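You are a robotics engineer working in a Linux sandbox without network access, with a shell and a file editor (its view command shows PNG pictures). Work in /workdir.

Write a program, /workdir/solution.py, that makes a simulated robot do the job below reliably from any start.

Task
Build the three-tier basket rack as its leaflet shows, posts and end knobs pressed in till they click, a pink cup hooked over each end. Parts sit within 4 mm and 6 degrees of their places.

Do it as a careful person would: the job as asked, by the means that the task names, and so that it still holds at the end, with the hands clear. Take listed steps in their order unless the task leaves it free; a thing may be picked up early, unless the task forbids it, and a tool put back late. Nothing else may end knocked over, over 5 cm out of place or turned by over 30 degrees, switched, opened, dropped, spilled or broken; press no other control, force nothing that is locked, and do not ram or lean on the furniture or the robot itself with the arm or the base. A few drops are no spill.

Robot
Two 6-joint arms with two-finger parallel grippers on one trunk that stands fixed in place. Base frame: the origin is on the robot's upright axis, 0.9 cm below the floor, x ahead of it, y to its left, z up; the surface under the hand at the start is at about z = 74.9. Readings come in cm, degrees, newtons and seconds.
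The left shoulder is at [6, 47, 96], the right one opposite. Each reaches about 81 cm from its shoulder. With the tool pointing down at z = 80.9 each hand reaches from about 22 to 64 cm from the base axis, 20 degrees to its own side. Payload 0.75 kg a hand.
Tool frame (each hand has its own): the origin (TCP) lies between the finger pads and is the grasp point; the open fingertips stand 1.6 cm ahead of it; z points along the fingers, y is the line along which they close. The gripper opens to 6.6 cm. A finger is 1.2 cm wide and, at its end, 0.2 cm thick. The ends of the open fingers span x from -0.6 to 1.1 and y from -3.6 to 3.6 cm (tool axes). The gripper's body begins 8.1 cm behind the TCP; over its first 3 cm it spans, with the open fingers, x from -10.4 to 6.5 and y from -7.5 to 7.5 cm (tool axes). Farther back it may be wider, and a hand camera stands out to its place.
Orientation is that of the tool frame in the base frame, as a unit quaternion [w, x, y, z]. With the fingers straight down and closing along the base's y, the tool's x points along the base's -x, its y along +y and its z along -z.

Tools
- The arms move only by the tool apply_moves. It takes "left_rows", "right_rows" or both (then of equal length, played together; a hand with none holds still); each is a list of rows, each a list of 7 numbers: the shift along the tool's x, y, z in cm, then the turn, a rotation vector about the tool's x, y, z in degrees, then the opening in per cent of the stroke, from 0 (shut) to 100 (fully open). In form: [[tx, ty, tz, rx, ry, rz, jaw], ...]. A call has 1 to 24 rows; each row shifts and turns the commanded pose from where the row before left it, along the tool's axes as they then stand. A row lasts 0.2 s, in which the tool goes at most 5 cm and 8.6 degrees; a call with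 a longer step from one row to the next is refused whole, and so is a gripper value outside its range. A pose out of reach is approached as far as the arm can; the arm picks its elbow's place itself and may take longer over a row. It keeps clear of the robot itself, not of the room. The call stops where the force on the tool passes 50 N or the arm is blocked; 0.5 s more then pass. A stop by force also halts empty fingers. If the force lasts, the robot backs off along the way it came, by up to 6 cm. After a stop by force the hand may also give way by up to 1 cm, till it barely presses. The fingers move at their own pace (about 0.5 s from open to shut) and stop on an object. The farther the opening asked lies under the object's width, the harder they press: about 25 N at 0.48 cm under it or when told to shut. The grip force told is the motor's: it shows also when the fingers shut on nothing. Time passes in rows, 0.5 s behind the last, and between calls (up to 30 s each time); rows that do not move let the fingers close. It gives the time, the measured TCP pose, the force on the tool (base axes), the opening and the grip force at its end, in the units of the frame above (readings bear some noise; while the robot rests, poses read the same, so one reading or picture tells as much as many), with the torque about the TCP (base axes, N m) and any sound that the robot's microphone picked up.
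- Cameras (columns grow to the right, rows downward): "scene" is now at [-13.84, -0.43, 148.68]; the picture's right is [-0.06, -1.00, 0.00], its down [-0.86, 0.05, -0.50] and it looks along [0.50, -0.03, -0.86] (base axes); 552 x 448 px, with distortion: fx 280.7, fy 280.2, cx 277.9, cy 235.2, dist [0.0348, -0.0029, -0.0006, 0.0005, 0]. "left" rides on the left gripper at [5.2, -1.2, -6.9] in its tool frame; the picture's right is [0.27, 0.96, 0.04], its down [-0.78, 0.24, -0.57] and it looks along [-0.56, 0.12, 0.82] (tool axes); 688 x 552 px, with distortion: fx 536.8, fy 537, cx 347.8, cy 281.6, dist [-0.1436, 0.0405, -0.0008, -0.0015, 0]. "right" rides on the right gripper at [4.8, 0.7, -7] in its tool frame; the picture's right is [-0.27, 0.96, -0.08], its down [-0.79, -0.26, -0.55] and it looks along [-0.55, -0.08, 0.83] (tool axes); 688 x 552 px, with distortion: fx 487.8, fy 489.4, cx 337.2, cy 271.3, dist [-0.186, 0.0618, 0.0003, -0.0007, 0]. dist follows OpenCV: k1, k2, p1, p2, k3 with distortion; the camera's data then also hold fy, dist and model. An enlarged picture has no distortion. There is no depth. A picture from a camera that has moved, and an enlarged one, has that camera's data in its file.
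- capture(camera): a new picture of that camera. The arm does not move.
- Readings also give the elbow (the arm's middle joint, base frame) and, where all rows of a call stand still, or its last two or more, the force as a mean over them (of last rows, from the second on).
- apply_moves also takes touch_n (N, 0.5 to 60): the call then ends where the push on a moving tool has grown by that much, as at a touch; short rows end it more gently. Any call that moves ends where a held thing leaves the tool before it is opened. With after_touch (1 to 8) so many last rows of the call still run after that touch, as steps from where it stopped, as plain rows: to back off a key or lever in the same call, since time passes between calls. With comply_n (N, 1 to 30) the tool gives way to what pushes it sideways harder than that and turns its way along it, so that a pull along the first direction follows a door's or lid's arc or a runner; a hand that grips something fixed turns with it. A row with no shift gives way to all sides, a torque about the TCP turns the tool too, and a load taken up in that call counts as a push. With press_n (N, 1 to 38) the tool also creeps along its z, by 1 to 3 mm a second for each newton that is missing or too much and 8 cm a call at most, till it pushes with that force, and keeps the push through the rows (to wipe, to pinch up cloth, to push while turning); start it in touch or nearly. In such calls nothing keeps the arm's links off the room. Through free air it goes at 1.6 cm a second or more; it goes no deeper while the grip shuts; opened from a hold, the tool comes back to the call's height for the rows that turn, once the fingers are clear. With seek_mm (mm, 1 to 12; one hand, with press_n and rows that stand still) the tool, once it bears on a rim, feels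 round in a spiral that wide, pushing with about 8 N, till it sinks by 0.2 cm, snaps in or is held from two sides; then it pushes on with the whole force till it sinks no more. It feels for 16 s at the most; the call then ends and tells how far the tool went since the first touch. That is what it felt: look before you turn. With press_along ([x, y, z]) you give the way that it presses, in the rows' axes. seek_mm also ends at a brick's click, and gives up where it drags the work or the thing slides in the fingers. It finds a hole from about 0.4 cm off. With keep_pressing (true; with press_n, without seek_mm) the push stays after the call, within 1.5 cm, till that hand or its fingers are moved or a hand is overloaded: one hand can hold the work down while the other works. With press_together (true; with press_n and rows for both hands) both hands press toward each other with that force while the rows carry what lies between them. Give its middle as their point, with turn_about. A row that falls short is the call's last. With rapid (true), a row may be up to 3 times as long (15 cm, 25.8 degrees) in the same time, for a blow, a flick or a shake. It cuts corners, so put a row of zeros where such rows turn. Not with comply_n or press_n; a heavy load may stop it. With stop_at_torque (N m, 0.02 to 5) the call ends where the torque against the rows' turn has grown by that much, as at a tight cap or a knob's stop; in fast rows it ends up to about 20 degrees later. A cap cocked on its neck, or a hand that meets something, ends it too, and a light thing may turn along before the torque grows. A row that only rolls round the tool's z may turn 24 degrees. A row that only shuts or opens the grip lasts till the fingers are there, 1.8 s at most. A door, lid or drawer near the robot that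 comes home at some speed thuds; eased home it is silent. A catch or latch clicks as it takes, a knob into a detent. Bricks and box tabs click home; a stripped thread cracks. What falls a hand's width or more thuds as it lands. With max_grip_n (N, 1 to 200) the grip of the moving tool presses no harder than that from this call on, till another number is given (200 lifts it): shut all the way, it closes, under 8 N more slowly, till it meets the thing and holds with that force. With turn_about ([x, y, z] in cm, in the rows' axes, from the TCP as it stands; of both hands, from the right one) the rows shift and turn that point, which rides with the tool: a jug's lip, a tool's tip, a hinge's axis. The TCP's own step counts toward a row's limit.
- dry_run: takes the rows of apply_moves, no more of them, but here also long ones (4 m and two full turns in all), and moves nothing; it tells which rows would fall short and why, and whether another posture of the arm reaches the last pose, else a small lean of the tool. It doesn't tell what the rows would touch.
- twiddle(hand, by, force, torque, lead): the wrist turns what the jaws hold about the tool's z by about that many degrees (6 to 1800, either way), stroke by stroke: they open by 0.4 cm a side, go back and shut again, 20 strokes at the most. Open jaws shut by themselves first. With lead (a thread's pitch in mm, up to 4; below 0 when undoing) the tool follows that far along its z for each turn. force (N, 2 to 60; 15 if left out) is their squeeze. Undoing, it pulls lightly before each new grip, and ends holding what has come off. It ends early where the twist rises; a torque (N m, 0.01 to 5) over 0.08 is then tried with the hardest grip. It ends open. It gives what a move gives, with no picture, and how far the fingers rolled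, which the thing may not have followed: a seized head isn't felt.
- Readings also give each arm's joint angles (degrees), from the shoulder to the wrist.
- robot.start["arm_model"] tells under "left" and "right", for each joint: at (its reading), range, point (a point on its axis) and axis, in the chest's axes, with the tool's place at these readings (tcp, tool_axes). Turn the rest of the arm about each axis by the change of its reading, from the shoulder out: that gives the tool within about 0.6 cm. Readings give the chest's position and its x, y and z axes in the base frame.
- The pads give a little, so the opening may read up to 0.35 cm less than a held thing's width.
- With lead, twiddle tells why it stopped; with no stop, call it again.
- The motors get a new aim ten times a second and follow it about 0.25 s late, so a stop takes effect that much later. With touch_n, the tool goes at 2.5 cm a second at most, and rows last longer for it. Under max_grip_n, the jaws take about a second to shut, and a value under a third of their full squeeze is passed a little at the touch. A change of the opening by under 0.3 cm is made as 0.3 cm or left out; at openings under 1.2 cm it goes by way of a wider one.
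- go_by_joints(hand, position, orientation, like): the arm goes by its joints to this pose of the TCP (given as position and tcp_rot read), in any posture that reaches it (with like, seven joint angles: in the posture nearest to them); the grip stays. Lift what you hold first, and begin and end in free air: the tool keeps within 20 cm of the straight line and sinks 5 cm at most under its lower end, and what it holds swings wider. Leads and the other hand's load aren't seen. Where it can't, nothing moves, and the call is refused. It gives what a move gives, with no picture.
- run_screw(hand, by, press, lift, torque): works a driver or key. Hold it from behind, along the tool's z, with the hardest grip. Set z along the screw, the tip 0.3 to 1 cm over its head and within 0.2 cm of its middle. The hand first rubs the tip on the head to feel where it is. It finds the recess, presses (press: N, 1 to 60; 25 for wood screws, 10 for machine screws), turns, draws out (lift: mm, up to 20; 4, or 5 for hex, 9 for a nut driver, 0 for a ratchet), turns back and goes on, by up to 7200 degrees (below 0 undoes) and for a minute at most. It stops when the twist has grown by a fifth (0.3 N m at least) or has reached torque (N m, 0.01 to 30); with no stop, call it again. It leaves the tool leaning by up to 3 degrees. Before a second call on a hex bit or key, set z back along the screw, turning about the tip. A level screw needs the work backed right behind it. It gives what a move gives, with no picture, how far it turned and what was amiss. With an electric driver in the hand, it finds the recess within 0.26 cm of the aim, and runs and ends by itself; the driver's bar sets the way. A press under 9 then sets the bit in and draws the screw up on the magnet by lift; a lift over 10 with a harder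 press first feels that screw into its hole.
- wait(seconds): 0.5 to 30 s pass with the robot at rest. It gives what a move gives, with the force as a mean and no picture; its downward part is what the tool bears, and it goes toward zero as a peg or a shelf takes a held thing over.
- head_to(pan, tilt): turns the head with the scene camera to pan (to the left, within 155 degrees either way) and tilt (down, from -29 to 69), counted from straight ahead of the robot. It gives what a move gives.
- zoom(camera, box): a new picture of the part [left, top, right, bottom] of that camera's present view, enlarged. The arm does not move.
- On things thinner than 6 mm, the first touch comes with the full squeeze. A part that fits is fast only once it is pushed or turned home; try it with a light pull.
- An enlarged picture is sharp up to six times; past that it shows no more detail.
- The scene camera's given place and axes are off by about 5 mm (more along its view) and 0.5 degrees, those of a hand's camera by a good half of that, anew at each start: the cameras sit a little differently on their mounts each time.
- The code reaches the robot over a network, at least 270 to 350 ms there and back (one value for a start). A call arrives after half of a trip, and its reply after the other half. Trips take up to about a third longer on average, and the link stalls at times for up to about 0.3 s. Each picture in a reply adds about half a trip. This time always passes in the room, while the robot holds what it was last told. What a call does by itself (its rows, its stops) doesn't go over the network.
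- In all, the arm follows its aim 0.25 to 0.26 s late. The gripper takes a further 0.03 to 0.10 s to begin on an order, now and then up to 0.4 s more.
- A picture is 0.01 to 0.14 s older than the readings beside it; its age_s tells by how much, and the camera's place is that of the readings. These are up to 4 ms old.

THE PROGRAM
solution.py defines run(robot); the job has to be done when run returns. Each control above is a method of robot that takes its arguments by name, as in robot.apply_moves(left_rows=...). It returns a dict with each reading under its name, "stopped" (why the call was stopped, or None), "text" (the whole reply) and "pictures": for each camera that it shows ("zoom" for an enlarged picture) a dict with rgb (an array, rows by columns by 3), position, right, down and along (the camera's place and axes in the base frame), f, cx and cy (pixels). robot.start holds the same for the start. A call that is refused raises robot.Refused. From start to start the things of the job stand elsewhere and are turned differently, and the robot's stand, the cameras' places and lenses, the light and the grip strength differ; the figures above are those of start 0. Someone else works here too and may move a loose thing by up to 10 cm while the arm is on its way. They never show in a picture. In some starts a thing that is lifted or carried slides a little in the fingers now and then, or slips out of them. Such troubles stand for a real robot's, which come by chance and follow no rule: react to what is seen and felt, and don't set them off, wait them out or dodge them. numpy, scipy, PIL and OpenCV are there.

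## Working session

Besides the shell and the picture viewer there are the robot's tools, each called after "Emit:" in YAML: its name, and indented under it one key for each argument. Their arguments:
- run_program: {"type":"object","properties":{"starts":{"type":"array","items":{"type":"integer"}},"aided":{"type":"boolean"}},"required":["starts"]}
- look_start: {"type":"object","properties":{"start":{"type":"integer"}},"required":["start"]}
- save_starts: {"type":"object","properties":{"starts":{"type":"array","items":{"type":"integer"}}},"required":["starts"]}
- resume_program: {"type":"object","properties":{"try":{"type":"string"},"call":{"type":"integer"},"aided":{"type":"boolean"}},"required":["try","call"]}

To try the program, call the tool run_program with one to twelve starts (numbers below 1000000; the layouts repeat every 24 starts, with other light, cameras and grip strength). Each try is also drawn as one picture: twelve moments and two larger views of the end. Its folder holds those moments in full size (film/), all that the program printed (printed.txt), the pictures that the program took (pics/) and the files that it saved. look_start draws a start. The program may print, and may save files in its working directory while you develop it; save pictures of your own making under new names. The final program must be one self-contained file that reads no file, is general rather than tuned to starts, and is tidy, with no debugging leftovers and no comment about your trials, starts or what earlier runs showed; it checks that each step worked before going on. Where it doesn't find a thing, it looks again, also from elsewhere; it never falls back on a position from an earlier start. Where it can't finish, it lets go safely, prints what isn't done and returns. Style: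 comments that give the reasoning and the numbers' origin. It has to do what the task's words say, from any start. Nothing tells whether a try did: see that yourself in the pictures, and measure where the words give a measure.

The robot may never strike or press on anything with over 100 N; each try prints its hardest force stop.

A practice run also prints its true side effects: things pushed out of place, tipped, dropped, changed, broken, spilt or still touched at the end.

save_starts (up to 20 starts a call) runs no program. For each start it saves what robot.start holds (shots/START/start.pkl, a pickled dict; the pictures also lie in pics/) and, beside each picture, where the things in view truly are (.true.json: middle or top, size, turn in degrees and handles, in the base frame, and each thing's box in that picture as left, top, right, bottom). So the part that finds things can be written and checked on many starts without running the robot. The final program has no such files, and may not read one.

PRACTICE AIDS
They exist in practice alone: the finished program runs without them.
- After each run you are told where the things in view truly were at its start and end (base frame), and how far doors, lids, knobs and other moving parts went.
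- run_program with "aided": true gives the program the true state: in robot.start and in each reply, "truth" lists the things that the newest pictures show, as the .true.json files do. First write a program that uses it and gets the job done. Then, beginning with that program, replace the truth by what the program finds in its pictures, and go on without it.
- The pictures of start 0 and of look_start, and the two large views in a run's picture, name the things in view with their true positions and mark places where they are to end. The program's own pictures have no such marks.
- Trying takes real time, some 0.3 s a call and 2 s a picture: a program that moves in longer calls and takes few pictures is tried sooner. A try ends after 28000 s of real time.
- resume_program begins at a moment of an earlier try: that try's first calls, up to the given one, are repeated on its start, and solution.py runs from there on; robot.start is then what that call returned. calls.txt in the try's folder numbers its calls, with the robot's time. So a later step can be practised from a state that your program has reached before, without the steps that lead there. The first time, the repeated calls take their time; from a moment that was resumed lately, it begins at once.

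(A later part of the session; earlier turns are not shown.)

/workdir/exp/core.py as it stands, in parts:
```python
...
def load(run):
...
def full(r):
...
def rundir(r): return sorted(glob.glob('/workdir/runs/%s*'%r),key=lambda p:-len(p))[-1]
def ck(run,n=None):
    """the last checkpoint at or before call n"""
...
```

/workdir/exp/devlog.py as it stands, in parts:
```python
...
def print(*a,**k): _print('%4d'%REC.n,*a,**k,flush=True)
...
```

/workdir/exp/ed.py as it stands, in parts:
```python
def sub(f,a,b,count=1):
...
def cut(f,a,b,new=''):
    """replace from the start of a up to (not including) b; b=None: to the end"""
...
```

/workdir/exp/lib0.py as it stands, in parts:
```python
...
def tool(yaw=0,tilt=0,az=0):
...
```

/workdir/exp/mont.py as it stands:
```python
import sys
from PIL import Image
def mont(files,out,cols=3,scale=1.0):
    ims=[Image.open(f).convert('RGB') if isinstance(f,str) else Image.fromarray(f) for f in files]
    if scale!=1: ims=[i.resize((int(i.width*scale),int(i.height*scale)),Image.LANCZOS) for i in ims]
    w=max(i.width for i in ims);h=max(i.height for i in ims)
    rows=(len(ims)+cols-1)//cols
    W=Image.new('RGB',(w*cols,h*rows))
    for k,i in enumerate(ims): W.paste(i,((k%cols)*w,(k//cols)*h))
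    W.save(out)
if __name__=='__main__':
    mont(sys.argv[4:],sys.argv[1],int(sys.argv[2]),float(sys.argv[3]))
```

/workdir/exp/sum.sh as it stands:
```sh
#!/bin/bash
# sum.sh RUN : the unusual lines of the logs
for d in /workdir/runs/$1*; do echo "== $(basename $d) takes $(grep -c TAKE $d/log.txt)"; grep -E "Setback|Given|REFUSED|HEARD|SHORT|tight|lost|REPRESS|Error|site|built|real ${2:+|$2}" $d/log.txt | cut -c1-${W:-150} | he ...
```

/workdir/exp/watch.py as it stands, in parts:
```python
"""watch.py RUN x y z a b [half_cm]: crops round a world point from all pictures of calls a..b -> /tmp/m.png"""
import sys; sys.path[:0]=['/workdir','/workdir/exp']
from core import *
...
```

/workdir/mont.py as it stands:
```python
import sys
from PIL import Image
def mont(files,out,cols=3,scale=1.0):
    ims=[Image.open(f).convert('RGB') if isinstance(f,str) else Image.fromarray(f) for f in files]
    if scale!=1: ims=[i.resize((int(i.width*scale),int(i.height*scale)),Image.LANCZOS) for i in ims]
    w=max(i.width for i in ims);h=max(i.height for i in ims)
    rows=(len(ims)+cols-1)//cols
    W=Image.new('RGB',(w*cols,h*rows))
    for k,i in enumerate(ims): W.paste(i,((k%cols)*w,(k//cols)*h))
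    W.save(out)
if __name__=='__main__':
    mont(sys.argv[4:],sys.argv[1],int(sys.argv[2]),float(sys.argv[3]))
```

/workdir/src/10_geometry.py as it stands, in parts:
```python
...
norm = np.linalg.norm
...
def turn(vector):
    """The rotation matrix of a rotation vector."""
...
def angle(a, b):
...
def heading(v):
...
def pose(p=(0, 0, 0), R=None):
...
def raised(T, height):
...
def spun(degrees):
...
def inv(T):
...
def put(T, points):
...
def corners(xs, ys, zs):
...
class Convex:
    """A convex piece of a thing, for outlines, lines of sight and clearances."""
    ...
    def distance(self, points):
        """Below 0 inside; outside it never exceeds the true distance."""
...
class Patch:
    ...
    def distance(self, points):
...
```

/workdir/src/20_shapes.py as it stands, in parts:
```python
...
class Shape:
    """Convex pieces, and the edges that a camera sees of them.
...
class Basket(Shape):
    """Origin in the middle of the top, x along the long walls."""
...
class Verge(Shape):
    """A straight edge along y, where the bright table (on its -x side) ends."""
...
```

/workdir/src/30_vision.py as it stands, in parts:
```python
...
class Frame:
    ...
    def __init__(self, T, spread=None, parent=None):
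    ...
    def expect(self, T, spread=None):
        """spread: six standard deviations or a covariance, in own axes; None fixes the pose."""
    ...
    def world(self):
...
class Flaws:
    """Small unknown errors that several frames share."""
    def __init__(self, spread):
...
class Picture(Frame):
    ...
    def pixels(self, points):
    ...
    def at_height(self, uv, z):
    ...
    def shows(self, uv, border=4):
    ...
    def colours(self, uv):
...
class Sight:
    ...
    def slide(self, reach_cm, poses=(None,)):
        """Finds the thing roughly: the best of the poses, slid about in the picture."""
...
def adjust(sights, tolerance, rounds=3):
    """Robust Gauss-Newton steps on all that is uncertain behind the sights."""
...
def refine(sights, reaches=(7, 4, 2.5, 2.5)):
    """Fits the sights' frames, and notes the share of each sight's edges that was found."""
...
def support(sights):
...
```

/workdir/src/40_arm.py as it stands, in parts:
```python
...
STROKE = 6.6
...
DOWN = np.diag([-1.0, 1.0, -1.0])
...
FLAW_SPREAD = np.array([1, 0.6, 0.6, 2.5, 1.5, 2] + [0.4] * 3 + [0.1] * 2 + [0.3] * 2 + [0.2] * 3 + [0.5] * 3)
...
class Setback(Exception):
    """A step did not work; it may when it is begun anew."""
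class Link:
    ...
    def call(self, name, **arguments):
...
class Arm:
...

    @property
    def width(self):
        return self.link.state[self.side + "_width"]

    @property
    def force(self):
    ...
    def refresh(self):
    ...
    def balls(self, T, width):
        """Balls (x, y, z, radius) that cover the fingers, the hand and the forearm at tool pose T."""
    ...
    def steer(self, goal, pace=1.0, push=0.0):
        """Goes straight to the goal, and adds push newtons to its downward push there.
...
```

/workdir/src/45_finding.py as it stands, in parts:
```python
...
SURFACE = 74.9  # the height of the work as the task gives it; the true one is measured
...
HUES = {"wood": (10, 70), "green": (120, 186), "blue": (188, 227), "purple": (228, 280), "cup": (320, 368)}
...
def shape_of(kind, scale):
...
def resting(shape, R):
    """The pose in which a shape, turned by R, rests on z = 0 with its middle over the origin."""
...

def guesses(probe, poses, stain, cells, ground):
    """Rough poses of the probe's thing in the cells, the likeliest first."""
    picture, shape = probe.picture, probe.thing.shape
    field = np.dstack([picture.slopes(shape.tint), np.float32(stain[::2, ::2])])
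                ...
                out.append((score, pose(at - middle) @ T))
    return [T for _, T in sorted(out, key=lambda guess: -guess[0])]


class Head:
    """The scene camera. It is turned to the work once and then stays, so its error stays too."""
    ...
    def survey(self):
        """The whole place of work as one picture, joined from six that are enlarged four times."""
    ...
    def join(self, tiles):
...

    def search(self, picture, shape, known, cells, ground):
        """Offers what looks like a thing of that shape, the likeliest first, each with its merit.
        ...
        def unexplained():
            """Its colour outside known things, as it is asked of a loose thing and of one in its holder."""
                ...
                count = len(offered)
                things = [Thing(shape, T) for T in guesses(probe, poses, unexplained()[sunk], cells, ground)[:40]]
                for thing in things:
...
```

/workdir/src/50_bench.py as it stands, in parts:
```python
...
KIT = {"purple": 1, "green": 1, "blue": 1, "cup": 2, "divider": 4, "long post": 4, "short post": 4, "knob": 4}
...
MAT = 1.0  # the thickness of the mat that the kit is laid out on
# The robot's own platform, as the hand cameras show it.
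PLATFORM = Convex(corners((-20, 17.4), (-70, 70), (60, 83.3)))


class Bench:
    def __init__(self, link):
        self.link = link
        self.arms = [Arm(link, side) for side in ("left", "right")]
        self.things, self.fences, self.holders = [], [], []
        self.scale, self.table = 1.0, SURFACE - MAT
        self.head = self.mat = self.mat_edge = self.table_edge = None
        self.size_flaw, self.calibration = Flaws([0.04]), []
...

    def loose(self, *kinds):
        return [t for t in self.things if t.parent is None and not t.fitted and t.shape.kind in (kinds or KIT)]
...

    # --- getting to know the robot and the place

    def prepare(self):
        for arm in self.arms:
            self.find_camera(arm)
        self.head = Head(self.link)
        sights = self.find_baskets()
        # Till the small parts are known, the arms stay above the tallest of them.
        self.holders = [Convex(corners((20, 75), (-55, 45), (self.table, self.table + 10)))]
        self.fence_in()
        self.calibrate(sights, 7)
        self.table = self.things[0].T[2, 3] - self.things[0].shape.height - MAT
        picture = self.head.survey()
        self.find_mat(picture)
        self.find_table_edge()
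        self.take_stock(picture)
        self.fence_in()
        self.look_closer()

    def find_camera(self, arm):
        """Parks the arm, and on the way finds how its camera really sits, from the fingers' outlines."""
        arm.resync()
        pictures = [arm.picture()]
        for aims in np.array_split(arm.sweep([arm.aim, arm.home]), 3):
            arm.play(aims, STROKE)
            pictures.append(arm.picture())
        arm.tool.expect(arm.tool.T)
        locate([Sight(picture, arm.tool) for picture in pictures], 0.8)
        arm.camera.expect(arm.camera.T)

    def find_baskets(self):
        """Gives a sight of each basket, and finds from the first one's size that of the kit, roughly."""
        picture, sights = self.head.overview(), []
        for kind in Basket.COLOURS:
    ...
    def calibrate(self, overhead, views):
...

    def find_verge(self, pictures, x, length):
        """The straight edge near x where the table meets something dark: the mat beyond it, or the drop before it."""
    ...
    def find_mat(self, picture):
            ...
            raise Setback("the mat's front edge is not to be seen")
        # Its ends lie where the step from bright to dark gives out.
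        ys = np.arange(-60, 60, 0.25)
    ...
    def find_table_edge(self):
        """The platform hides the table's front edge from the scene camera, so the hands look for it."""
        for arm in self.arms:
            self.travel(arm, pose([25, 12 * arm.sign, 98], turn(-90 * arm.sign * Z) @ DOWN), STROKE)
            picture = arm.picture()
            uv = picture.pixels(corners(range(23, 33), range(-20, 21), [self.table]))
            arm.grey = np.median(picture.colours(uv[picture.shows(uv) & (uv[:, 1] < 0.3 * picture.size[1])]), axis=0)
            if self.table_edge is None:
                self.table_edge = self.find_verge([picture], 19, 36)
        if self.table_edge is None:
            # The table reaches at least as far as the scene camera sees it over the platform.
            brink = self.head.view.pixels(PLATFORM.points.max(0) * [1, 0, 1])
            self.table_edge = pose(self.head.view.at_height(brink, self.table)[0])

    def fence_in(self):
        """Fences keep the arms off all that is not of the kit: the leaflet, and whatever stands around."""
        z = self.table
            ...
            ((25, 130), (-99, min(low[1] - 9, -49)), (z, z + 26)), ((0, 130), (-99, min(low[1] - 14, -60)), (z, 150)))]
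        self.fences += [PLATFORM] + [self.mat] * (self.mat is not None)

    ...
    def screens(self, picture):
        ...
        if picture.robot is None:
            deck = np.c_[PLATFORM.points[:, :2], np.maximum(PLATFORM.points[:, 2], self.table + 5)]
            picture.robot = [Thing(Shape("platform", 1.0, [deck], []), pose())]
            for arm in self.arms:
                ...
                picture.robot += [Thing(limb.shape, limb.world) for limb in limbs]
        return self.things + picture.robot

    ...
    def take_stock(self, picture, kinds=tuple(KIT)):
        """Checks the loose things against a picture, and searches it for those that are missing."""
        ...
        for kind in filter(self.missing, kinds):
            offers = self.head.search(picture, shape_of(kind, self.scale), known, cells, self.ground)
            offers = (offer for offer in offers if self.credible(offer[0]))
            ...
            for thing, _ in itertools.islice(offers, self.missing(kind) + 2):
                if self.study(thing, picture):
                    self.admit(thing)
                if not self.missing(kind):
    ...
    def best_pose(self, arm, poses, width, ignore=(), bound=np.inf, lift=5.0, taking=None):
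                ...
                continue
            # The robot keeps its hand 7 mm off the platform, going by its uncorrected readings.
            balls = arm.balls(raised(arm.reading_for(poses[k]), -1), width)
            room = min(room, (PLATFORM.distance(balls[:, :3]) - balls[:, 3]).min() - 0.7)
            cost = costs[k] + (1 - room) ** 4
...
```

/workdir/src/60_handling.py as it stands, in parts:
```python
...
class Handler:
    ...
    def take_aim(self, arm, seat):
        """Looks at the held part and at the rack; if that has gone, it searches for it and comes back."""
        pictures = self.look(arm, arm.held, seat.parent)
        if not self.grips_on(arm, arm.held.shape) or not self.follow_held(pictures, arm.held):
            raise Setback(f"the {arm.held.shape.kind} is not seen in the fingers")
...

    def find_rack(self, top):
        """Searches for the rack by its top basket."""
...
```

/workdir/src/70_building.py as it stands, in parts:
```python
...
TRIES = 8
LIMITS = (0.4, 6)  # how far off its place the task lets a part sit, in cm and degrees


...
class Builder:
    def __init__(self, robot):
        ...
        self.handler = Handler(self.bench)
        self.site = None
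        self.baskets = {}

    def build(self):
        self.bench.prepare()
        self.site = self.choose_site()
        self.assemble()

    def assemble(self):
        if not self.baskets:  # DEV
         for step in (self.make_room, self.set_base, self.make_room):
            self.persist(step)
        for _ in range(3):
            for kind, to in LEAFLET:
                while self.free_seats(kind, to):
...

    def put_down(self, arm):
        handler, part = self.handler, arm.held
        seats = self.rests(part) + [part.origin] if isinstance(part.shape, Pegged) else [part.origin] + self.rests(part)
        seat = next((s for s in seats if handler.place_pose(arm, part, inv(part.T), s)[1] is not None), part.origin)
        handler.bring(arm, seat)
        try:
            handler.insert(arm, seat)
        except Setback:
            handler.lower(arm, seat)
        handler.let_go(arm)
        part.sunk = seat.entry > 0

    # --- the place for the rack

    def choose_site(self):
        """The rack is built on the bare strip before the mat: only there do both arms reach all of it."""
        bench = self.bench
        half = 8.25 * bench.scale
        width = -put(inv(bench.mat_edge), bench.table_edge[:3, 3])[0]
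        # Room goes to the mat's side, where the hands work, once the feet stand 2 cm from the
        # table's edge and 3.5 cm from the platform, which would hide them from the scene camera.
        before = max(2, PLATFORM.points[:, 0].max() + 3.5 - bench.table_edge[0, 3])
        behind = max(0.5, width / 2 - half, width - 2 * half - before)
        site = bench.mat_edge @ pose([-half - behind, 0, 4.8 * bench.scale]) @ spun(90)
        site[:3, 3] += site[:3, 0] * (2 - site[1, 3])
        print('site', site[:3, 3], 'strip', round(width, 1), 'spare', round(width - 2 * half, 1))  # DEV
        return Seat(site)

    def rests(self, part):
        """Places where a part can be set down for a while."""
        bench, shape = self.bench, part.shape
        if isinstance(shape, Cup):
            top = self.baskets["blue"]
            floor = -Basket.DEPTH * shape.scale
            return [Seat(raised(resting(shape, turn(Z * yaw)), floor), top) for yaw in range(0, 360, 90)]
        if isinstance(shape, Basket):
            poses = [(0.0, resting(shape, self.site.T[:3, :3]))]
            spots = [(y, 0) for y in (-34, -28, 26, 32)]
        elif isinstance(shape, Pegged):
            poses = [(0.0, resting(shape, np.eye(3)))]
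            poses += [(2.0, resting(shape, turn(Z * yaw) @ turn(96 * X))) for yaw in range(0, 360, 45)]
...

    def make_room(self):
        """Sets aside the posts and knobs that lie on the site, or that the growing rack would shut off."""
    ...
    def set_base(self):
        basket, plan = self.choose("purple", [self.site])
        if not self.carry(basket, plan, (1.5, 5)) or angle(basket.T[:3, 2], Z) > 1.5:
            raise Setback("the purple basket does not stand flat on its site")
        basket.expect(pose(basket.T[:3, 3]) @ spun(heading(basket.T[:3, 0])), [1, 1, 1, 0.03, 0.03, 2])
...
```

```bash
cd /workdir && cat exp/ed.py; cat > /tmp/p.py <<'E'
import sys; sys.path.insert(0,'/workdir/exp')
from ed import *
# --- finding
cut('45','def guesses(','    picture, shape = probe.picture','''def guesses(probe, poses, stain, cells, ground, credible):
    """Up to 40 things like the probe's, roughly where they may be in the cells, the likeliest first."""
''')
sub('45','''    return [T for _, T in sorted(out, key=lambda guess: -guess[0])]
''','''    things = []
    for thing in filter(credible, (Thing(shape, T) for _, T in sorted(out, key=lambda guess: -guess[0]))):
        # One spot that is rich in edges must not use up all the guesses.
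        if sum(norm(thing.middle - other.middle) < 2.5 for other in things) < 10:
            things.append(thing)
        if len(things) == 40:
            break
    return things
''')
sub('45','def search(self, picture, shape, known, cells, ground):','def search(self, picture, shape, known, cells, ground, credible=None):')
sub('45','things = [Thing(shape, T) for T in guesses(probe, poses, unexplained()[sunk], cells, ground)[:40]]','things = guesses(probe, poses, unexplained()[sunk], cells, ground, credible)')
sub('45','''    def __init__(self, link):
        self.link = link
        link.call("head_to", pan=0, tilt=52)''','''    def __init__(self, link, pan, tilt):
        self.link = link
        link.call("head_to", pan=pan, tilt=tilt)''')
# --- bench
sub('50','''# The robot's own platform, as the hand cameras show it.
PLATFORM = Convex(corners((-20, 17.4), (-70, 70), (60, 83.3)))
''','''BRINK, DECK = 17.5, 83.5  # x and z of the front edge of the robot's own platform, as its cameras show it


def platform(brink=BRINK, underside=60):
    return Convex(corners((-20, brink), (-70, 70), (underside, DECK)))
''')
sub('50','''        self.scale, self.table = 1.0, SURFACE - MAT
''','''        self.scale, self.table, self.brink = 1.0, SURFACE - MAT, BRINK
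        self.platform_as_read = platform()
''')
cut('50','    def prepare(self):','    def find_camera(','''    def prepare(self):
        for arm in self.arms:
            self.find_camera(arm)
        for pan, tilt in ((0, 52), (3, 49), (-3, 55)):
            try:
                return self.measure(Head(self.link, pan, tilt))
            except Setback as setback:
                print(f"Setback: {setback}")
                self.park()
        raise Setback("the place of work cannot be made out")

    def measure(self, head):
        self.head, self.things, self.calibration = head, [], []
        self.scale, self.table, self.mat = 1.0, SURFACE - MAT, None
        for arm in self.arms:
            arm.flaws = Flaws(FLAW_SPREAD)
        sights = self.find_baskets()
        # Till the small parts are known, the arms stay above the tallest of them.
        self.holders = [Convex(corners((20, 75), (-55, 45), (self.table, self.table + 10)))]
        self.fence_in()
        self.calibrate(sights, 7)
        self.table = self.things[0].T[2, 3] - self.things[0].shape.height - MAT
        picture = head.survey()
        self.brink = self.find_verge(picture, [BRINK, 0, DECK], 56)[0, 3]
        self.find_mat(picture)
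        self.find_table_edge()
        self.take_stock(picture)
        self.fence_in()
        self.look_closer()

''')
cut('50','    def find_verge(','        # Its ends lie','''    def find_verge(self, picture, near, length):
        """The straight edge where the table meets something dark: the mat beyond it, or what lies before it."""
        facing = 0 if near[0] > 28 else 180
        verge = Thing(Verge(length), pose(near) @ spun(facing), [8, 0.01, 0.01, 0.01, 0.01, 8])
        sights = self.sights([picture], [verge])
        for sight in sights:
            sight.slide(8, [verge.T @ spun(yaw) for yaw in np.arange(-9, 9.1, 0.4)])
        adjust(sights, 200.0)
        refine(sights)
        print('verge', verge.T[:3, 3], heading(verge.T[:3, 0]), [(round(s.support, 2), s.count) for s in sights])  # DEV
        if support(sights) < 0.5:
            raise Setback("the edges of the bare table are not to be seen")
        return verge.T @ spun(facing)

    def find_mat(self, picture):
        self.mat_edge = self.find_verge(picture, [39, 0, self.table], 56)
''')
cut('50','        """The platform hides the table','    def fence_in','''        """The platform hides the table's front edge from the scene camera, so the hands look for it."""
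        # The table reaches at least as far as the scene camera sees it over the platform.
        view = self.head.view
        edges = [pose(view.at_height(view.pixels([self.brink, 0, DECK]), self.table)[0])]
        for arm in self.arms:
            self.travel(arm, pose([25, 12 * arm.sign, 98], turn(-90 * arm.sign * Z) @ DOWN), STROKE)
            picture = arm.picture()
            uv = picture.pixels(corners(range(23, 33), range(-20, 21), [self.table]))
            arm.grey = np.median(picture.colours(uv[picture.shows(uv) & (uv[:, 1] < 0.3 * picture.size[1])]), axis=0)
            if len(edges) < 2:
                with contextlib.suppress(Setback):
                    edges.append(self.find_verge(picture, [self.brink + 1.5, 0, self.table], 36))
        self.table_edge = edges[-1]

''')
sub('50','self.fences += [PLATFORM] +','self.fences += [platform(self.brink)] +')
sub('50','''            deck = np.c_[PLATFORM.points[:, :2], np.maximum(PLATFORM.points[:, 2], self.table + 5)]
            picture.robot = [Thing(Shape("platform", 1.0, [deck], []), pose())]''','''            picture.robot = [Thing(Shape("platform", 1.0, [platform(self.brink, DECK - 4).points], []), pose())]''')
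sub('50','(PLATFORM.distance(balls[:, :3]) - balls[:, 3]).min() - 0.7)','(self.platform_as_read.distance(balls[:, :3]) - balls[:, 3]).min() - 0.6)')
sub('50','keeps its hand 7 mm off','keeps its hand 6 mm off')
sub('50','shape_of(kind, self.scale), known, cells, self.ground)','shape_of(kind, self.scale), known, cells, self.ground, self.credible)')
sub('50','''                if self.study(thing, picture):
                    self.admit(thing)''','''                if self.study(thing, picture) and not self.clashes(thing):
                    self.admit(thing)''')
sub('50','''    # --- getting to know''','''    def clashes(self, thing):
        """A socket's rim in bright light can pass for a knob, but no part lies inside another."""
        return any(piece.distance(thing.middle) < 0.1 for other in self.things for piece in other.pieces)

    # --- getting to know''')
# --- handling
cut('60','''        pictures = self.look(arm, arm.held, seat.parent)
        if not self.grips_on''','    def find_rack','''        for searched in (False, True):
            pictures = self.look(arm, arm.held, seat.parent)
            if not self.grips_on(arm, arm.held.shape) or not self.follow_held(pictures, arm.held):
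                raise Setback(f"the {arm.held.shape.kind} is not seen in the fingers")
            if self.follow_rack(pictures, seat.parent) or searched:
                return
            here = inv(seat.world) @ arm.tool.T
            arm.steer(self.over(arm, arm.tool.T, 4))
            self.bench.travel(arm, arm.home)
            self.find_rack(seat.parent)
            self.bench.travel(arm, self.over(arm, seat.world @ here, 4))
            arm.steer(seat.world @ here)

''')
# --- building
sub('70','''LIMITS = (0.4, 6)  # how far off its place the task lets a part sit, in cm and degrees
''','''LIMITS = (0.3, 5)  # the task's 4 mm and 6 degrees, less what the cameras may be off by
''')
sub('70','''        self.site = None
''','''        self.site, self.laid_out = None, []
''')
cut('70','        self.site = self.choose_site()','        for _ in range(3):','''        self.site = self.choose_site()
        self.laid_out = [Seat(basket.T.copy()) for basket in self.bench.loose(*Basket.COLOURS)]
        self.assemble()

    def assemble(self):
        while not self.baskets:
            self.persist(self.set_base)
            self.persist(self.make_room)
''')
cut('70','    def put_down(','    def make_room(','''    def put_down(self, arm):
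        """Sets the held part on a rest, else back where it was, else on the table just as it is held."""
        handler, part = self.handler, arm.held
        for seat in self.rests(part) + [part.origin] + self.on_strip(part, [(0.0, part.world[:3, :3])]):
            with contextlib.suppress(Setback):
                handler.bring(arm, seat)
                break
        else:
            raise Setback(f"there is no place to set the {part.shape.kind} down")
        try:
            handler.insert(arm, seat)
        except Setback:
            handler.lower(arm, seat)
        handler.let_go(arm)
        part.sunk = seat.entry > 0

    # --- the place for the rack

    def choose_site(self):
        """The rack is built on the bare strip before the mat: only there do both arms reach all of it."""
        bench, shape = self.bench, Basket("purple", self.bench.scale)

        def site_at(y):
            T = pose([0, y, bench.table + shape.height]) @ spun(90 + heading(bench.mat_edge[:3, 0]) / 2)
            outline = put(T, shape.points)
            nearest = max(bench.brink, bench.table_edge[0, 3] - 1) - outline[:, 0].min()
            farthest = -put(inv(bench.mat_edge), outline)[:, 0].max()
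            # From 3.5 cm on the platform hides little; further room goes to the mat's side, where the hands work.
            room = min(3.5, (farthest - nearest) / 2)
            # The arms work best about y = 2; the site goes toward the strip's wider end only where that is too narrow.
            return 1 / max(room, 0.01) + ((y - 2) / 10) ** 2, pose((nearest + room) * X) @ T

        site = min(map(site_at, range(-9, 7)), key=lambda pair: pair[0])[1]
        print('site', site[:3, 3], 'brink', round(bench.brink, 2), 'gap', put(site, shape.points)[:, 0].min() - bench.brink)  # DEV
        return Seat(site)

    def vacant(self, part, seat):
        cloud = put(raised(seat.T, 2.5), part.shape.cloud)
        middle = put(seat.T, part.shape.middle)
        return self.bench.room(np.pad(cloud, ((0, 0), (0, 1))), [part]) > 1.4 and not any(
            norm(thing.middle - middle) < 5 for thing in self.bench.things if thing is not part)

    def on_strip(self, part, turns):
        """Vacant places beside the site for the part in each of the turns (cost, rotation), the best first."""
        bench, seats = self.bench, []
        rows = (0,) if isinstance(part.shape, Basket) else (-4, 1.5)
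        for side, y, x in itertools.product((-1, 1), (26, 31.5, 37), rows):
            at = pose([*put(self.site.T, [side * y + 2 - self.site.T[1, 3], x, 0])[:2], bench.table])
            crowded = sum(t.T[0, 3] < 36 and t.T[1, 3] * side > 20 for t in bench.loose(part.shape.kind)) >= 2
            seats += [Seat(at @ resting(part.shape, R), cost=cost + 0.6 * crowded + abs(y - 33) / 25)
                      for cost, R in turns]
        seats = [seat for seat in seats if put(inv(bench.mat_edge) @ seat.T, part.shape.points)[:, 0].max() < -0.5]
        return sorted((seat for seat in seats if self.vacant(part, seat)), key=lambda seat: seat.cost)

    def rests(self, part):
        """Places where a part can be set down for a while, and be taken again."""
        shape = part.shape
        if isinstance(shape, Cup):
            top, floor = self.baskets["blue"], -Basket.DEPTH * shape.scale
            return [Seat(raised(resting(shape, turn(Z * yaw)), floor), top) for yaw in range(0, 360, 90)]
        if isinstance(shape, Basket):
            return [seat for seat in self.laid_out if self.vacant(part, seat)] + self.on_strip(
                part, [(0.0, self.site.T[:3, :3])])
        if isinstance(shape, Pegged):
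            lying = [(2.0, turn(Z * yaw) @ turn(96 * X)) for yaw in range(0, 360, 45)]
            return self.on_strip(part, [(0.0, np.eye(3))] + lying)
        return []

''')
sub('70','''        basket, plan = self.choose("purple", [self.site])
        if not self.carry(basket, plan, (1.5, 5)) or angle(basket.T[:3, 2], Z) > 1.5:
''','''        self.make_room()
        basket, plan = self.choose("purple", [self.site])
        if not self.carry(basket, plan, (1.5, 5)) or angle(basket.T[:3, 2], Z) > 1.5:
            # It may stand on something, which the next search has to see.
            if basket in self.bench.things:
                self.set_aside(basket)
''')
E
python3 /tmp/p.py; python3 exp/lint.py; grep -n "def slide" -A25 src/30_vision.py
```

```text
def sub(f,a,b,count=1):
    import glob
    p=glob.glob('/workdir/src/%s*'%f)[0]; s=open(p).read()
    assert s.count(a)>=1,('missing',f,a[:70])
    assert count!=1 or s.count(a)==1,('ambiguous',f,a[:70])
    open(p,'w').write(s.replace(a,b))
def cut(f,a,b,new=''):
    """replace from the start of a up to (not including) b; b=None: to the end"""
    import glob
    p=glob.glob('/workdir/src/%s*'%f)[0]; s=open(p).read()
    assert s.count(a)==1,('start',f,a[:70],s.count(a))
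    i=s.index(a); j=len(s) if b is None else s.index(b,i+1)
    open(p,'w').write(s[:i]+new+s[j:])
238:    def slide(self, reach_cm, poses=(None,)):
239-        """Finds the thing roughly: the best of the poses, slid about in the picture."""
240-        reach = reach_cm * self.picture.per_cm(self.thing.middle)
241-        best = (0.0, None, None)
242-        for T in poses:
243-            if self.draw(T, border=-reach / 2) < 12:
244-                continue
245-            score, shift = self.scores(reach, self.picture.slopes(self.thing.shape.tint))
246-            if score > best[0]:
247-                best = (score, T, shift)
248-        score, T, shift = best
249-        if shift is None:
250-            self.points = self.points[:0]
251-        else:
252-            self.draw(T, border=-reach / 2)
253-            self.found, self.weight = self.uv + shift, np.ones(len(self.uv))
254-        return score, T
255-
256-    def snap(self, reach):
257-        """Finds each edge sample's edge within reach pixels along its normal."""
258-        if not self.draw():
259-            return
260-        steps = np.arange(-reach - 1, reach + 1.01, 0.5)
261-        line = self.uv[:, None] + steps[None, :, None] * self.normal[:, None]
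262-        side = 1.5 * self.normal[:, None, ::-1] * [1, -1]
263-        colours = sum(self.picture.colours(line + k * side) for k in (-1, 0, 1)) / 3
```

```bash
cd /workdir && cat exp/devlog.py exp/res.py; cat > /tmp/p.py <<'E'
import sys; sys.path.insert(0,'/workdir/exp')
from ed import *
cut('50','BRINK, DECK = 17.5','class Bench','''# The robot's own platform and the middle of its front edge, as its cameras show them.
BRINK = np.array([17.5, 0, 83.5])
PLATFORM = Convex(BRINK + corners((-38, 0), (-70, 70), (-20, 0)))


''')
sub('50','''        self.scale, self.table, self.brink = 1.0, SURFACE - MAT, BRINK
        self.platform_as_read = platform()
''','''        self.scale, self.table = 1.0, SURFACE - MAT
        self.deck = Thing(Shape("platform", 1.0, [corners((-38, 0), (-70, 70), (-4, 0))], []), pose(BRINK))
''')
sub('50','''    def loose(self, *kinds):''','''    @property
    def brink(self):
        return self.deck.T[:3, 3]

    def loose(self, *kinds):''')
sub('50','''        self.brink = self.find_verge(picture, [BRINK, 0, DECK], 56)[0, 3]
''','''        # The calibrated world lies up to 1 cm off the robot's own, so the platform is measured like the rest.
        self.deck.expect(pose(self.find_verge(picture, BRINK, 56)[0, 3] * X + BRINK[2] * Z))
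''')
sub('50','view.pixels([self.brink, 0, DECK])','view.pixels(self.brink)')
sub('50','[self.brink + 1.5, 0, self.table]','[self.brink[0] + 1.5, 0, self.table]')
sub('50','self.fences += [platform(self.brink)] +','self.fences += [Convex(PLATFORM.points + self.brink - BRINK)] +')
sub('50','''            picture.robot = [Thing(Shape("platform", 1.0, [platform(self.brink, DECK - 4).points], []), pose())]''','''            picture.robot = []''')
sub('50','return self.things + picture.robot','return self.things + picture.robot + [self.deck]')
sub('50','self.platform_as_read.distance','PLATFORM.distance')
sub('70','max(bench.brink, bench.table_edge','max(bench.brink[0], bench.table_edge')
sub('70',"round(bench.brink, 2), 'gap', put(site, shape.points)[:, 0].min() - bench.brink)","bench.brink, 'gap', put(site, shape.points)[:, 0].min() - bench.brink[0])")
sub('70','''        self.assemble()

    def assemble(self):
        while not self.baskets:
            self.persist(self.set_base)
            self.persist(self.make_room)
''','''        self.persist(self.set_base)
        self.persist(self.make_room)
        self.assemble()

    def assemble(self):
''')
E
python3 /tmp/p.py; python3 exp/lint.py
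```

```text
# ---- dev only: record all calls, checkpoints
import pickle as _pk, traceback as _tb, time as _tm, io as _io, os as _os
class _Rec:
    def __init__(s,robot):
        s._r=robot; s.start=robot.start; s.Refused=robot.Refused; s.f=open('rec.pkl','wb'); s.n=0; s.dump('start',{},robot.start)
    def dump(s,name,kw,r):
        d=dict(r)
        if d.get('pictures'):
            d['pictures']={k:{**p,'rgb':cv2.imencode('.png',p['rgb'],[cv2.IMWRITE_PNG_COMPRESSION,1])[1]} for k,p in d['pictures'].items()}
        _pk.dump((name,kw,d),s.f); s.f.flush()
    def __getattr__(s,name):
        def f(**kw):
            s.n+=1
            try: r=getattr(s._r,name)(**kw)
            except s.Refused as e:
                s.dump(name,kw,{'refused':str(e)}); print('   REFUSED',name,str(e)[:200]); raise
            if r.get('heard') and r['heard']!='snap': print('   HEARD',r['heard'])
            s.dump(name,kw,r); return r
        return f
class _P(_pk.Pickler):
    def persistent_id(s,o):
        if isinstance(o,type) and globals().get(o.__name__) is o: return ('g',o.__name__)
        if o is REC: return ('g','REC')
        if o is PLATFORM: return ('g','PLATFORM')
        if isinstance(o,np.ndarray) and o.size>1e5 and o.dtype!=np.float64: return ('none',)
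class _U(_pk.Unpickler):
    def persistent_load(s,p): return globals()[p[1]] if p[0]=='g' else None
def _ck(b):
    with open('ck.pkl','ab') as f:
        buf=_io.BytesIO(); _P(buf).dump(b); _pk.dump((REC.n,buf.getvalue()),f)
def _hook(name):
    old=getattr(Builder,name)
    def new(self,*a,**k):
        _ck(self); return old(self,*a,**k)
    setattr(Builder,name,new)
_run=run; _print=print
def print(*a,**k): _print('%4d'%REC.n,*a,**k,flush=True)
def run(robot):
    global REC
    np.set_printoptions(precision=2,suppress=True,linewidth=200,legacy='1.25')
    REC=_Rec(robot); t0=_tm.time()
    import sys
    out=sys.stdout; sys.stdout=open('log.txt','w')
    for name in ('fit','make_room','set_base','recover'): _hook(name)
    try:
        if '_STATE' in globals():
            import base64,zlib
            b=_U(_io.BytesIO(zlib.decompress(base64.b64decode(_STATE)))).load()
            B=b.bench
            for t in B.things: t.shape=shape_of(t.shape.kind,B.scale)
            for a in B.arms: a.body.shape.pieces=tuple(a.body.shape.pieces); a.refresh(); a.__dict__.setdefault("forearm",Shape("forearm",1.0,[lathe([(3.5,0),(3.5,FOREARM)])],[]))
            B.__dict__.setdefault('suspects',[])
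            try: globals().get('resumed',Builder.assemble)(b); print('resumed run done')
            except Setback as e: print('Given up',e)
        else: _run(REC)
    except Exception: _tb.print_exc(file=sys.stdout); _print('CRASH',file=out)
    finally:
        try: REC.zoom(camera='scene',box=[196,160,356,300])
        except Exception: pass
        print('real',round(_tm.time()-t0),'cpu',round(_tm.process_time()))
        sys.stdout.close(); sys.stdout=out; _print(open('log.txt').read()[-120:])
"""res.py run [call] : list checkpoints / append the state at a checkpoint to solution.py"""
import sys,glob,pickle,base64,zlib
run=min(glob.glob('/workdir/runs/%s*'%sys.argv[1]),key=len); f=open(run+'/ck.pkl','rb'); cks={}
while True:
    try: n,b=pickle.load(f); cks[n]=b
    except EOFError: break
if len(sys.argv)<3: print(list(cks))
else: open('/workdir/solution.py','a').write('\n_STATE=%r\n'%base64.b64encode(zlib.compress(cks[int(sys.argv[2])])))
```

```bash
cd /workdir && python3 - <<'E'
compat="B.__dict__.setdefault('suspects',[]); B.__dict__.setdefault('deck',Thing(Shape('platform',1.0,[corners((-38,0),(-70,70),(-4,0))],[]),pose(BRINK))); b.__dict__.setdefault('laid_out',[])"
for f in ('exp/core.py','exp/devlog.py'):
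    s=open(f).read().replace("B.__dict__.setdefault('suspects',[])",compat)
    s=s.replace("try: globals().get('resumed',Builder.assemble)(b)","try: globals().get('resumed',_resumed)(b)").replace("_run=run; _print=print","def _resumed(b):\n    if not b.baskets: b.persist(b.set_base); b.persist(b.make_room)\n    b.assemble()\n_run=run; _print=print")
    open(f,'w').write(s)
E
cat >> exp/core.py <<'E'

def first_state(run):
    """builder at the first checkpoint, and its first survey picture (arms parked)"""
    k,_=pickle.load(open(rundir(run)+'/ck.pkl','rb'))
    with contextlib.redirect_stdout(io.StringIO()): b=ck(run,k)
    f=open(rundir(run)+'/rec.pkl','rb'); tiles=[]
    while len(tiles)<6:
        name,kw,x=pickle.load(f)
        if 'left_position' in x: b.link.state=x
        tiles=tiles+[x] if name=='zoom' and kw['box'][2]-kw['box'][0]==138 else []
    for a in b.bench.arms: a.refresh(); a.aim=a.home
    b.bench.head.hues=dict(HUES)
    return b,b.bench.head.join([full(x)['pictures']['zoom'] for x in tiles])
E
cat > exp/t30.py <<'E'
import sys; sys.path[:0]=['/workdir','/workdir/exp']
from core import *
from multiprocessing import Pool
def one(run):
    b,P=first_state(run); B=b.bench; old=list(B.things); t0=time.time()
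    o=io.StringIO()
    with contextlib.redirect_stdout(o):
        B.deck.expect(pose(B.find_verge(P,BRINK,56)[0,3]*X+BRINK[2]*Z))
        B.things=B.things[:3]; B.fence_in()
        B.study=lambda t,p: any(norm(t.middle-u.middle)<1.5 and u.shape.kind==t.shape.kind for u in old) or print('FALSE',t.shape.kind,t.middle) 
        B.take_stock(P); site=b.choose_site()
    L=o.getvalue().splitlines()
    return f"{run} {time.time()-t0:.0f}s missing {[k for k in KIT if B.missing(k)]} {[l for l in L if 'FALSE' in l]} {L[0][-14:]} {L[-1][:70]}"
runs=[r.split('/')[-1] for r in sorted(glob.glob('/workdir/runs/01[56]_*')+glob.glob('/workdir/runs/02[0-9]_*'))]
with Pool(6) as p: print('\n'.join(p.map(one,runs)))
E
nproc; python3 exp/t30.py
```

```text
2multiprocessing.pool.RemoteTraceback: 
"""
Traceback (most recent call last):
  File "/workdir/exp/t30.py", line 5, in one
    b,P=first_state(run); B=b.bench; old=list(B.things); t0=time.time()
        ~~~~~~~~~~~^^^^^
  File "/workdir/exp/core.py", line 108, in first_state
    k,_=pickle.load(open(rundir(run)+'/ck.pkl','rb'))
                    ~~~~^^^^^^^^^^^^^^^^^^^^^^^^^^^^
FileNotFoundError: [Errno 2] No such file or directory: '/workdir/runs/015_start7/ck.pkl'
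"""

The above exception was the direct cause of the following exception:

Traceback (most recent call last):
  File "/workdir/exp/t30.py", line 15, in <module>
    with Pool(6) as p: print('\n'.join(p.map(one,runs)))
                                       ~~~~~^^^^^^^^^^
FileNotFoundError: [Errno 2] No such file or directory: '/workdir/runs/015_start7/ck.pkl'
```

```bash
cd /workdir && ls runs/*/ck.pkl | tr '\n' ' '; df -h . | tail -1; sed -i "s#^runs=.*#runs=[r.split('/')[-2] for r in sorted(glob.glob('/workdir/runs/016_*/ck.pkl')+glob.glob('/workdir/runs/020_*/ck.pkl'))]#; s/Pool(6)/Pool(2)/" exp/t30.py && time python3 exp/t30.py
```

```text
runs/014_start2/ck.pkl runs/014_start4/ck.pkl runs/014_start6/ck.pkl runs/014_start7/ck.pkl runs/015_start11/ck.pkl runs/015_start18/ck.pkl runs/015_start2/ck.pkl runs/015_start6/ck.pkl runs/016_start0/ck.pkl runs/016_start1/ck.pkl runs/016_start10/ck.pkl runs/016_start12/ck.pkl runs/016_start13/ck.pkl runs/016_start19/ck.pkl runs/016_start3/ck.pkl runs/016_start4/ck.pkl runs/016_start5/ck.pkl runs/016_start7/ck.pkl runs/016_start8/ck.pkl runs/016_start9/ck.pkl runs/020_start14/ck.pkl runs/020_start15/ck.pkl runs/020_start16/ck.pkl runs/020_start17/ck.pkl runs/020_start21/ck.pkl runs/020_start22/ck.pkl runs/020_start23/ck.pkl runs/020_start26/ck.pkl runs/020_start28/ck.pkl runs/020_start31/ck.pkl runs/020_start35/ck.pkl runs/020_start44/ck.pkl /dev/vda        252G   11G   71G  13% /
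016_start0 10s missing [] [] 1 [(1.0, 150)] site [27.81  1.   79.33] brink [17.64  0.   83.5 ] gap 1.8966946816495
016_start1 11s missing [] [] 3 [(1.0, 150)] site [28.71  1.   79.36] brink [17.82  0.   83.5 ] gap 2.1804957122224
016_start10 70s missing ['short post'] ['FALSE short post [ 67.69 -36.16  76.91]', 'FALSE short post [39.59 44.4  77.67]', 'FALSE short post [ 65.5  -35.43  78.54]'] 6 [(1.0, 150)] site [27.78  1.   79.05] brink [17.64  0.   83.5 ] gap 1.2714593751485
016_start12 12s missing [] [] 7 [(1.0, 150)] site [28.25  1.   78.75] brink [17.58  0.   83.5 ] gap 1.6379230472071
016_start13 20s missing [] [] 6 [(1.0, 150)] site [27.47  2.   79.39] brink [17.86  0.   83.5 ] gap 1.9405183205232
016_start19 10s missing [] []  [(0.99, 150)] site [28.32  2.   78.83] brink [17.41  0.   83.5 ] gap 1.9667906443989
016_start3 11s missing [] [] 2 [(1.0, 150)] site [28.68  2.   78.11] brink [17.9  0.  83.5] gap 2.9162807092399525
016_start4 15s missing ['divider'] ['FALSE divider [ 56.29 -28.17  75.92]', 'FALSE divider [ 56.77 -31.97  74.69]', 'FALSE divider [ 56.19 -25.19  76.2 ]'] 8 [(1.0, 150)] site [29.59  2.   78.72] brink [17.35  0.   83.5 ] gap 3.4999999999999
016_start5 91s missing ['short post'] [] 5 [(1.0, 150)] site [29.17  2.   79.32] brink [17.54  0.   83.5 ] gap 3.3551499906967
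016_start7 10s missing [] [] 1 [(1.0, 150)] site [26.89  1.   78.71] brink [17.52  0.   83.5 ] gap 1.2602486203838
016_start8 10s missing [] [] 7 [(1.0, 150)] site [28.25  1.   77.67] brink [18.1  0.  83.5] gap 1.6735613209770293
016_start9 8s missing [] [] 6 [(1.0, 150)] site [27.3   2.   78.36] brink [17.27  0.   83.5 ] gap 1.2139090637404
020_start14 13s missing [] [] 6 [(1.0, 150)] site [27.   -5.   78.93] brink [17.28  0.   83.5 ] gap 0.6753973790742
020_start15 12s missing [] [] 9 [(1.0, 150)] site [28.83  2.   79.45] brink [17.79  0.   83.5 ] gap 3.3813100610555
020_start16 23s missing [] [] 5 [(1.0, 150)] site [28.92  2.   77.81] brink [17.44  0.   83.5 ] gap 2.7566120289598
020_start17 12s missing [] [] 2 [(1.0, 150)] site [27.39  1.   78.16] brink [17.92  0.   83.5 ] gap 1.3978703861294
020_start21 8s missing [] [] 3 [(1.0, 150)] site [27.52  0.   78.57] brink [17.92  0.   83.5 ] gap 1.0696021355772
020_start22 11s missing [] [] 7 [(1.0, 150)] site [28.84  2.   79.15] brink [17.8  0.  83.5] gap 2.1929158922805527
020_start23 11s missing [] [] 2 [(1.0, 150)] site [29.41  2.   78.28] brink [18.06  0.   83.5 ] gap 3.5
020_start26 10s missing [] [] 9 [(1.0, 150)] site [30.25  2.   78.24] brink [17.45  0.   83.5 ] gap 3.8582138944338
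020_start28 11s missing [] [] 3 [(1.0, 150)] site [29.1   2.   78.84] brink [16.87  0.   83.5 ] gap 3.5
020_start31 14s missing ['knob'] ['FALSE knob [32.65  5.3  75.28]'] 5 [(1.0, 150)] site [26.76  1.   78.67] brink [17.41  0.   83.5 ] gap 1.2543797931964
020_start35 11s missing [] [] 4 [(1.0, 150)] site [27.83  2.   79.04] brink [18.49  0.   83.5 ] gap 1.3587195567687
020_start44 10s missing [] [] 5 [(1.0, 150)] site [27.68  2.   78.98] brink [17.64  0.   83.5 ] gap 2.0842520195847
real	3m47.645s
user	7m5.577s
sys	0m1.868s
```

```bash
cd /workdir && for s in 10 5 4; do echo == $s; exp/lg 016_start$s 55 90 "down|press |cal |cup|long post|knob|verge|mat ends" | cut -c1-120 | head -14; done; W=130 N=14 exp/sum.sh 020 2>&1 | grep -v "start14\|start17\|start31" | head -70
```

```text
== 10
 73 ? divider 0.99 [42.21 -20.73 77.6] 1
 73 ? divider 0.99 [47.31 -20.59 77.6] 0
 73 ? divider 1.0 [49.63 -20.34 77.6] 0
 73 ? divider 0.99 [53.33 -20.15 77.59] 0
 73 ? short post 1.0 [47.14 20.67 79.23] 0
 73 ? short post 0.99 [41.06 30.98 79.22] 0
 73 ? short post 0.95 [41. 37.61 76.08] 92
 78 studied [40.87 37.68 76.1] 90 -54 0.88 0 3
 78 ? short post 0.87 [67.69 -36.16 76.91] 74
 83 studied [65.18 -35.06 79.31] 104 -2 0.37 3.6 3
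 83 ? short post 0.83 [39.59 44.4 77.67] 39
 88 studied [40.45 45.4 76.88] 40 -140 0.44 3.6 3
 88 ? short post 0.8 [36.14 49.86 77.66] 39
 88 ? short post 0.8 [65.5 -35.43 78.54] 30
== 5
 70 ? divider 1.0 [47.2 -23.99 77.98] 1
 70 ? divider 0.99 [43.57 -24.06 77.98] 0
 70 ? divider 0.98 [50.74 -23.92 77.99] 0
 70 ? divider 0.98 [54.3 -23.85 77.98] 0
 70 ? short post 0.96 [46.93 27.88 79.54] 0
 70 ? short post 0.94 [52.1 27.93 79.54] 0
 70 ? short post 0.9 [47.14 34.93 76.5] 70
 76 studied [47.1 34.94 76.49] 70 -91 0.91 0 3
 83 studied [37.7 -7.4 75.77] 96 86 0.96 0 3
 89 studied [37.34 -16.97 76.26] 148 26 0.97 0 3
== 4
 72 lost green [67.57 -42.99 76.72]
 72 ? green 0.98 [67.84 -43.07 77.67] 0
 72 ? divider 1.0 [47.01 -25.73 77.31] 1
 72 ? divider 0.99 [49.44 -26.82 77.3] 1
 72 ? divider 0.9 [55.57 -27.25 77.28] 1
 72 ? divider 0.7 [56.27 -28.01 75.94] 45
 72 ? short post 1.0 [48.93 22.47 78.89] 0
 72 ? short post 0.95 [48.35 27.96 78.9] 0
 72 ? short post 1.0 [53.86 28.47 78.89] 0
 72 ? short post 1.0 [54.37 22.99 78.89] 0
 76 studied [55.98 -27.73 73.96] 35 -6 0.4 3.6 3
 76 ? divider 0.68 [57.3 -28.81 74.71] 90
 80 studied [57.53 -28.9 73.97] 89 -2 0.28 3.6 3
 80 ? divider 0.61 [56.23 -25.2 76.16] 45
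  73 site [26.34  1.98 78.93] strip 19.5 spare 2.6
 191    tight route -2.5 [2.29, -0.55]
 191 Setback: there is no clear way for the left arm
 223    tight route -2.5 [2.08, -0.55]
 223 Setback: there is no clear way for the left arm
 255    tight route -2.5 [2.3, -0.55]
 255 Setback: there is no clear way for the left arm
 285    tight route -2.5 [2.25, -0.55]
 285 Setback: there is no clear way for the left arm
 320    tight route -2.5 [2.38, -0.55]
 320 Setback: there is no clear way for the left arm
 350    tight route -2.5 [2.58, -0.55]
 350 Setback: there is no clear way for the right arm
 382    tight route -2.5 [2.84, -0.55]
== 020_start15 takes 24
  81 site [28.47  2.   79.45] strip 22.8 spare 7.6
 670    tight route -1.94 [3.57, 4]
 804    tight route -1.08 [4, 4]
 850    tight route -0.61 [4, 4]
 953 The rack is built.
 954 real 2403 cpu 302
== 020_start16 takes 29
  92 site [28.45  1.99 77.81] strip 24.1 spare 7.6
 215 Setback: the left arm was stopped: stopped in row 3 (left hand): the force on the tool passed its limit at 61 N (the readings
 609 Setback: the divider does not sit in its place
1165 The rack is built.
1166 real 2834 cpu 311
  74 site [27.02  2.   78.16] strip 19.7 spare 4.1
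 384 Setback: the rack is not seen
 427 Setback: the rack is not seen
 471 Setback: the rack is not seen
 516 Setback: the rack is not seen
 554 Setback: the rack is not seen
 601 Setback: the rack is not seen
 641 Setback: the rack is not seen
 688 Setback: the rack is not seen
 703 Given up, since the rack is not seen. Not fitted: green (1), blue (1), cup (2), divider (2), long post (1), short post (4), k
 704 real 1847 cpu 248
== 020_start21 takes 24
  68 site [27.11  1.99 78.57] strip 19.9 spare 3.7
 680    tight route -1.62 [0.61, 4]
 840 Setback: there is no room to take the knob as it lies
 988 The rack is built.
 989 real 2513 cpu 316
== 020_start22 takes 26
  76 site [28.35  2.   79.15] strip 23.1 spare 5.7
 754    tight route -1.79 [0.99, 4]
1039 The rack is built.
1040 real 2658 cpu 338
== 020_start23 takes 24
  78 site [28.72  2.   78.28] strip 25.1 spare 9.5
 773    tight route -0.98 [2.24, 4]
 893 The rack is built.
 894 real 2108 cpu 242
== 020_start26 takes 23
  67 site [29.72  2.   78.24] strip 25.9 spare 8.4
 651    tight route -1.36 [1.77, 4]
 763    tight route -0.87 [2.16, 4]
 923 The rack is built.
 924 real 2245 cpu 273
== 020_start28 takes 24
  78 site [29.56  2.   78.84] strip 25.9 spare 8.6
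 670    tight route -1.3 [0.99, 4]
 949 The rack is built.
 950 real 2410 cpu 290
  76 site [26.44  1.99 78.67] strip 19.3 spare 3.8
 159 Setback: the purple basket does not stand flat on its site
 168    lost knob [43.86  5.65 75.88]
 237 Setback: the purple does not go into its seat
 238    tight route -2.5 [0.32, -0.07]
```

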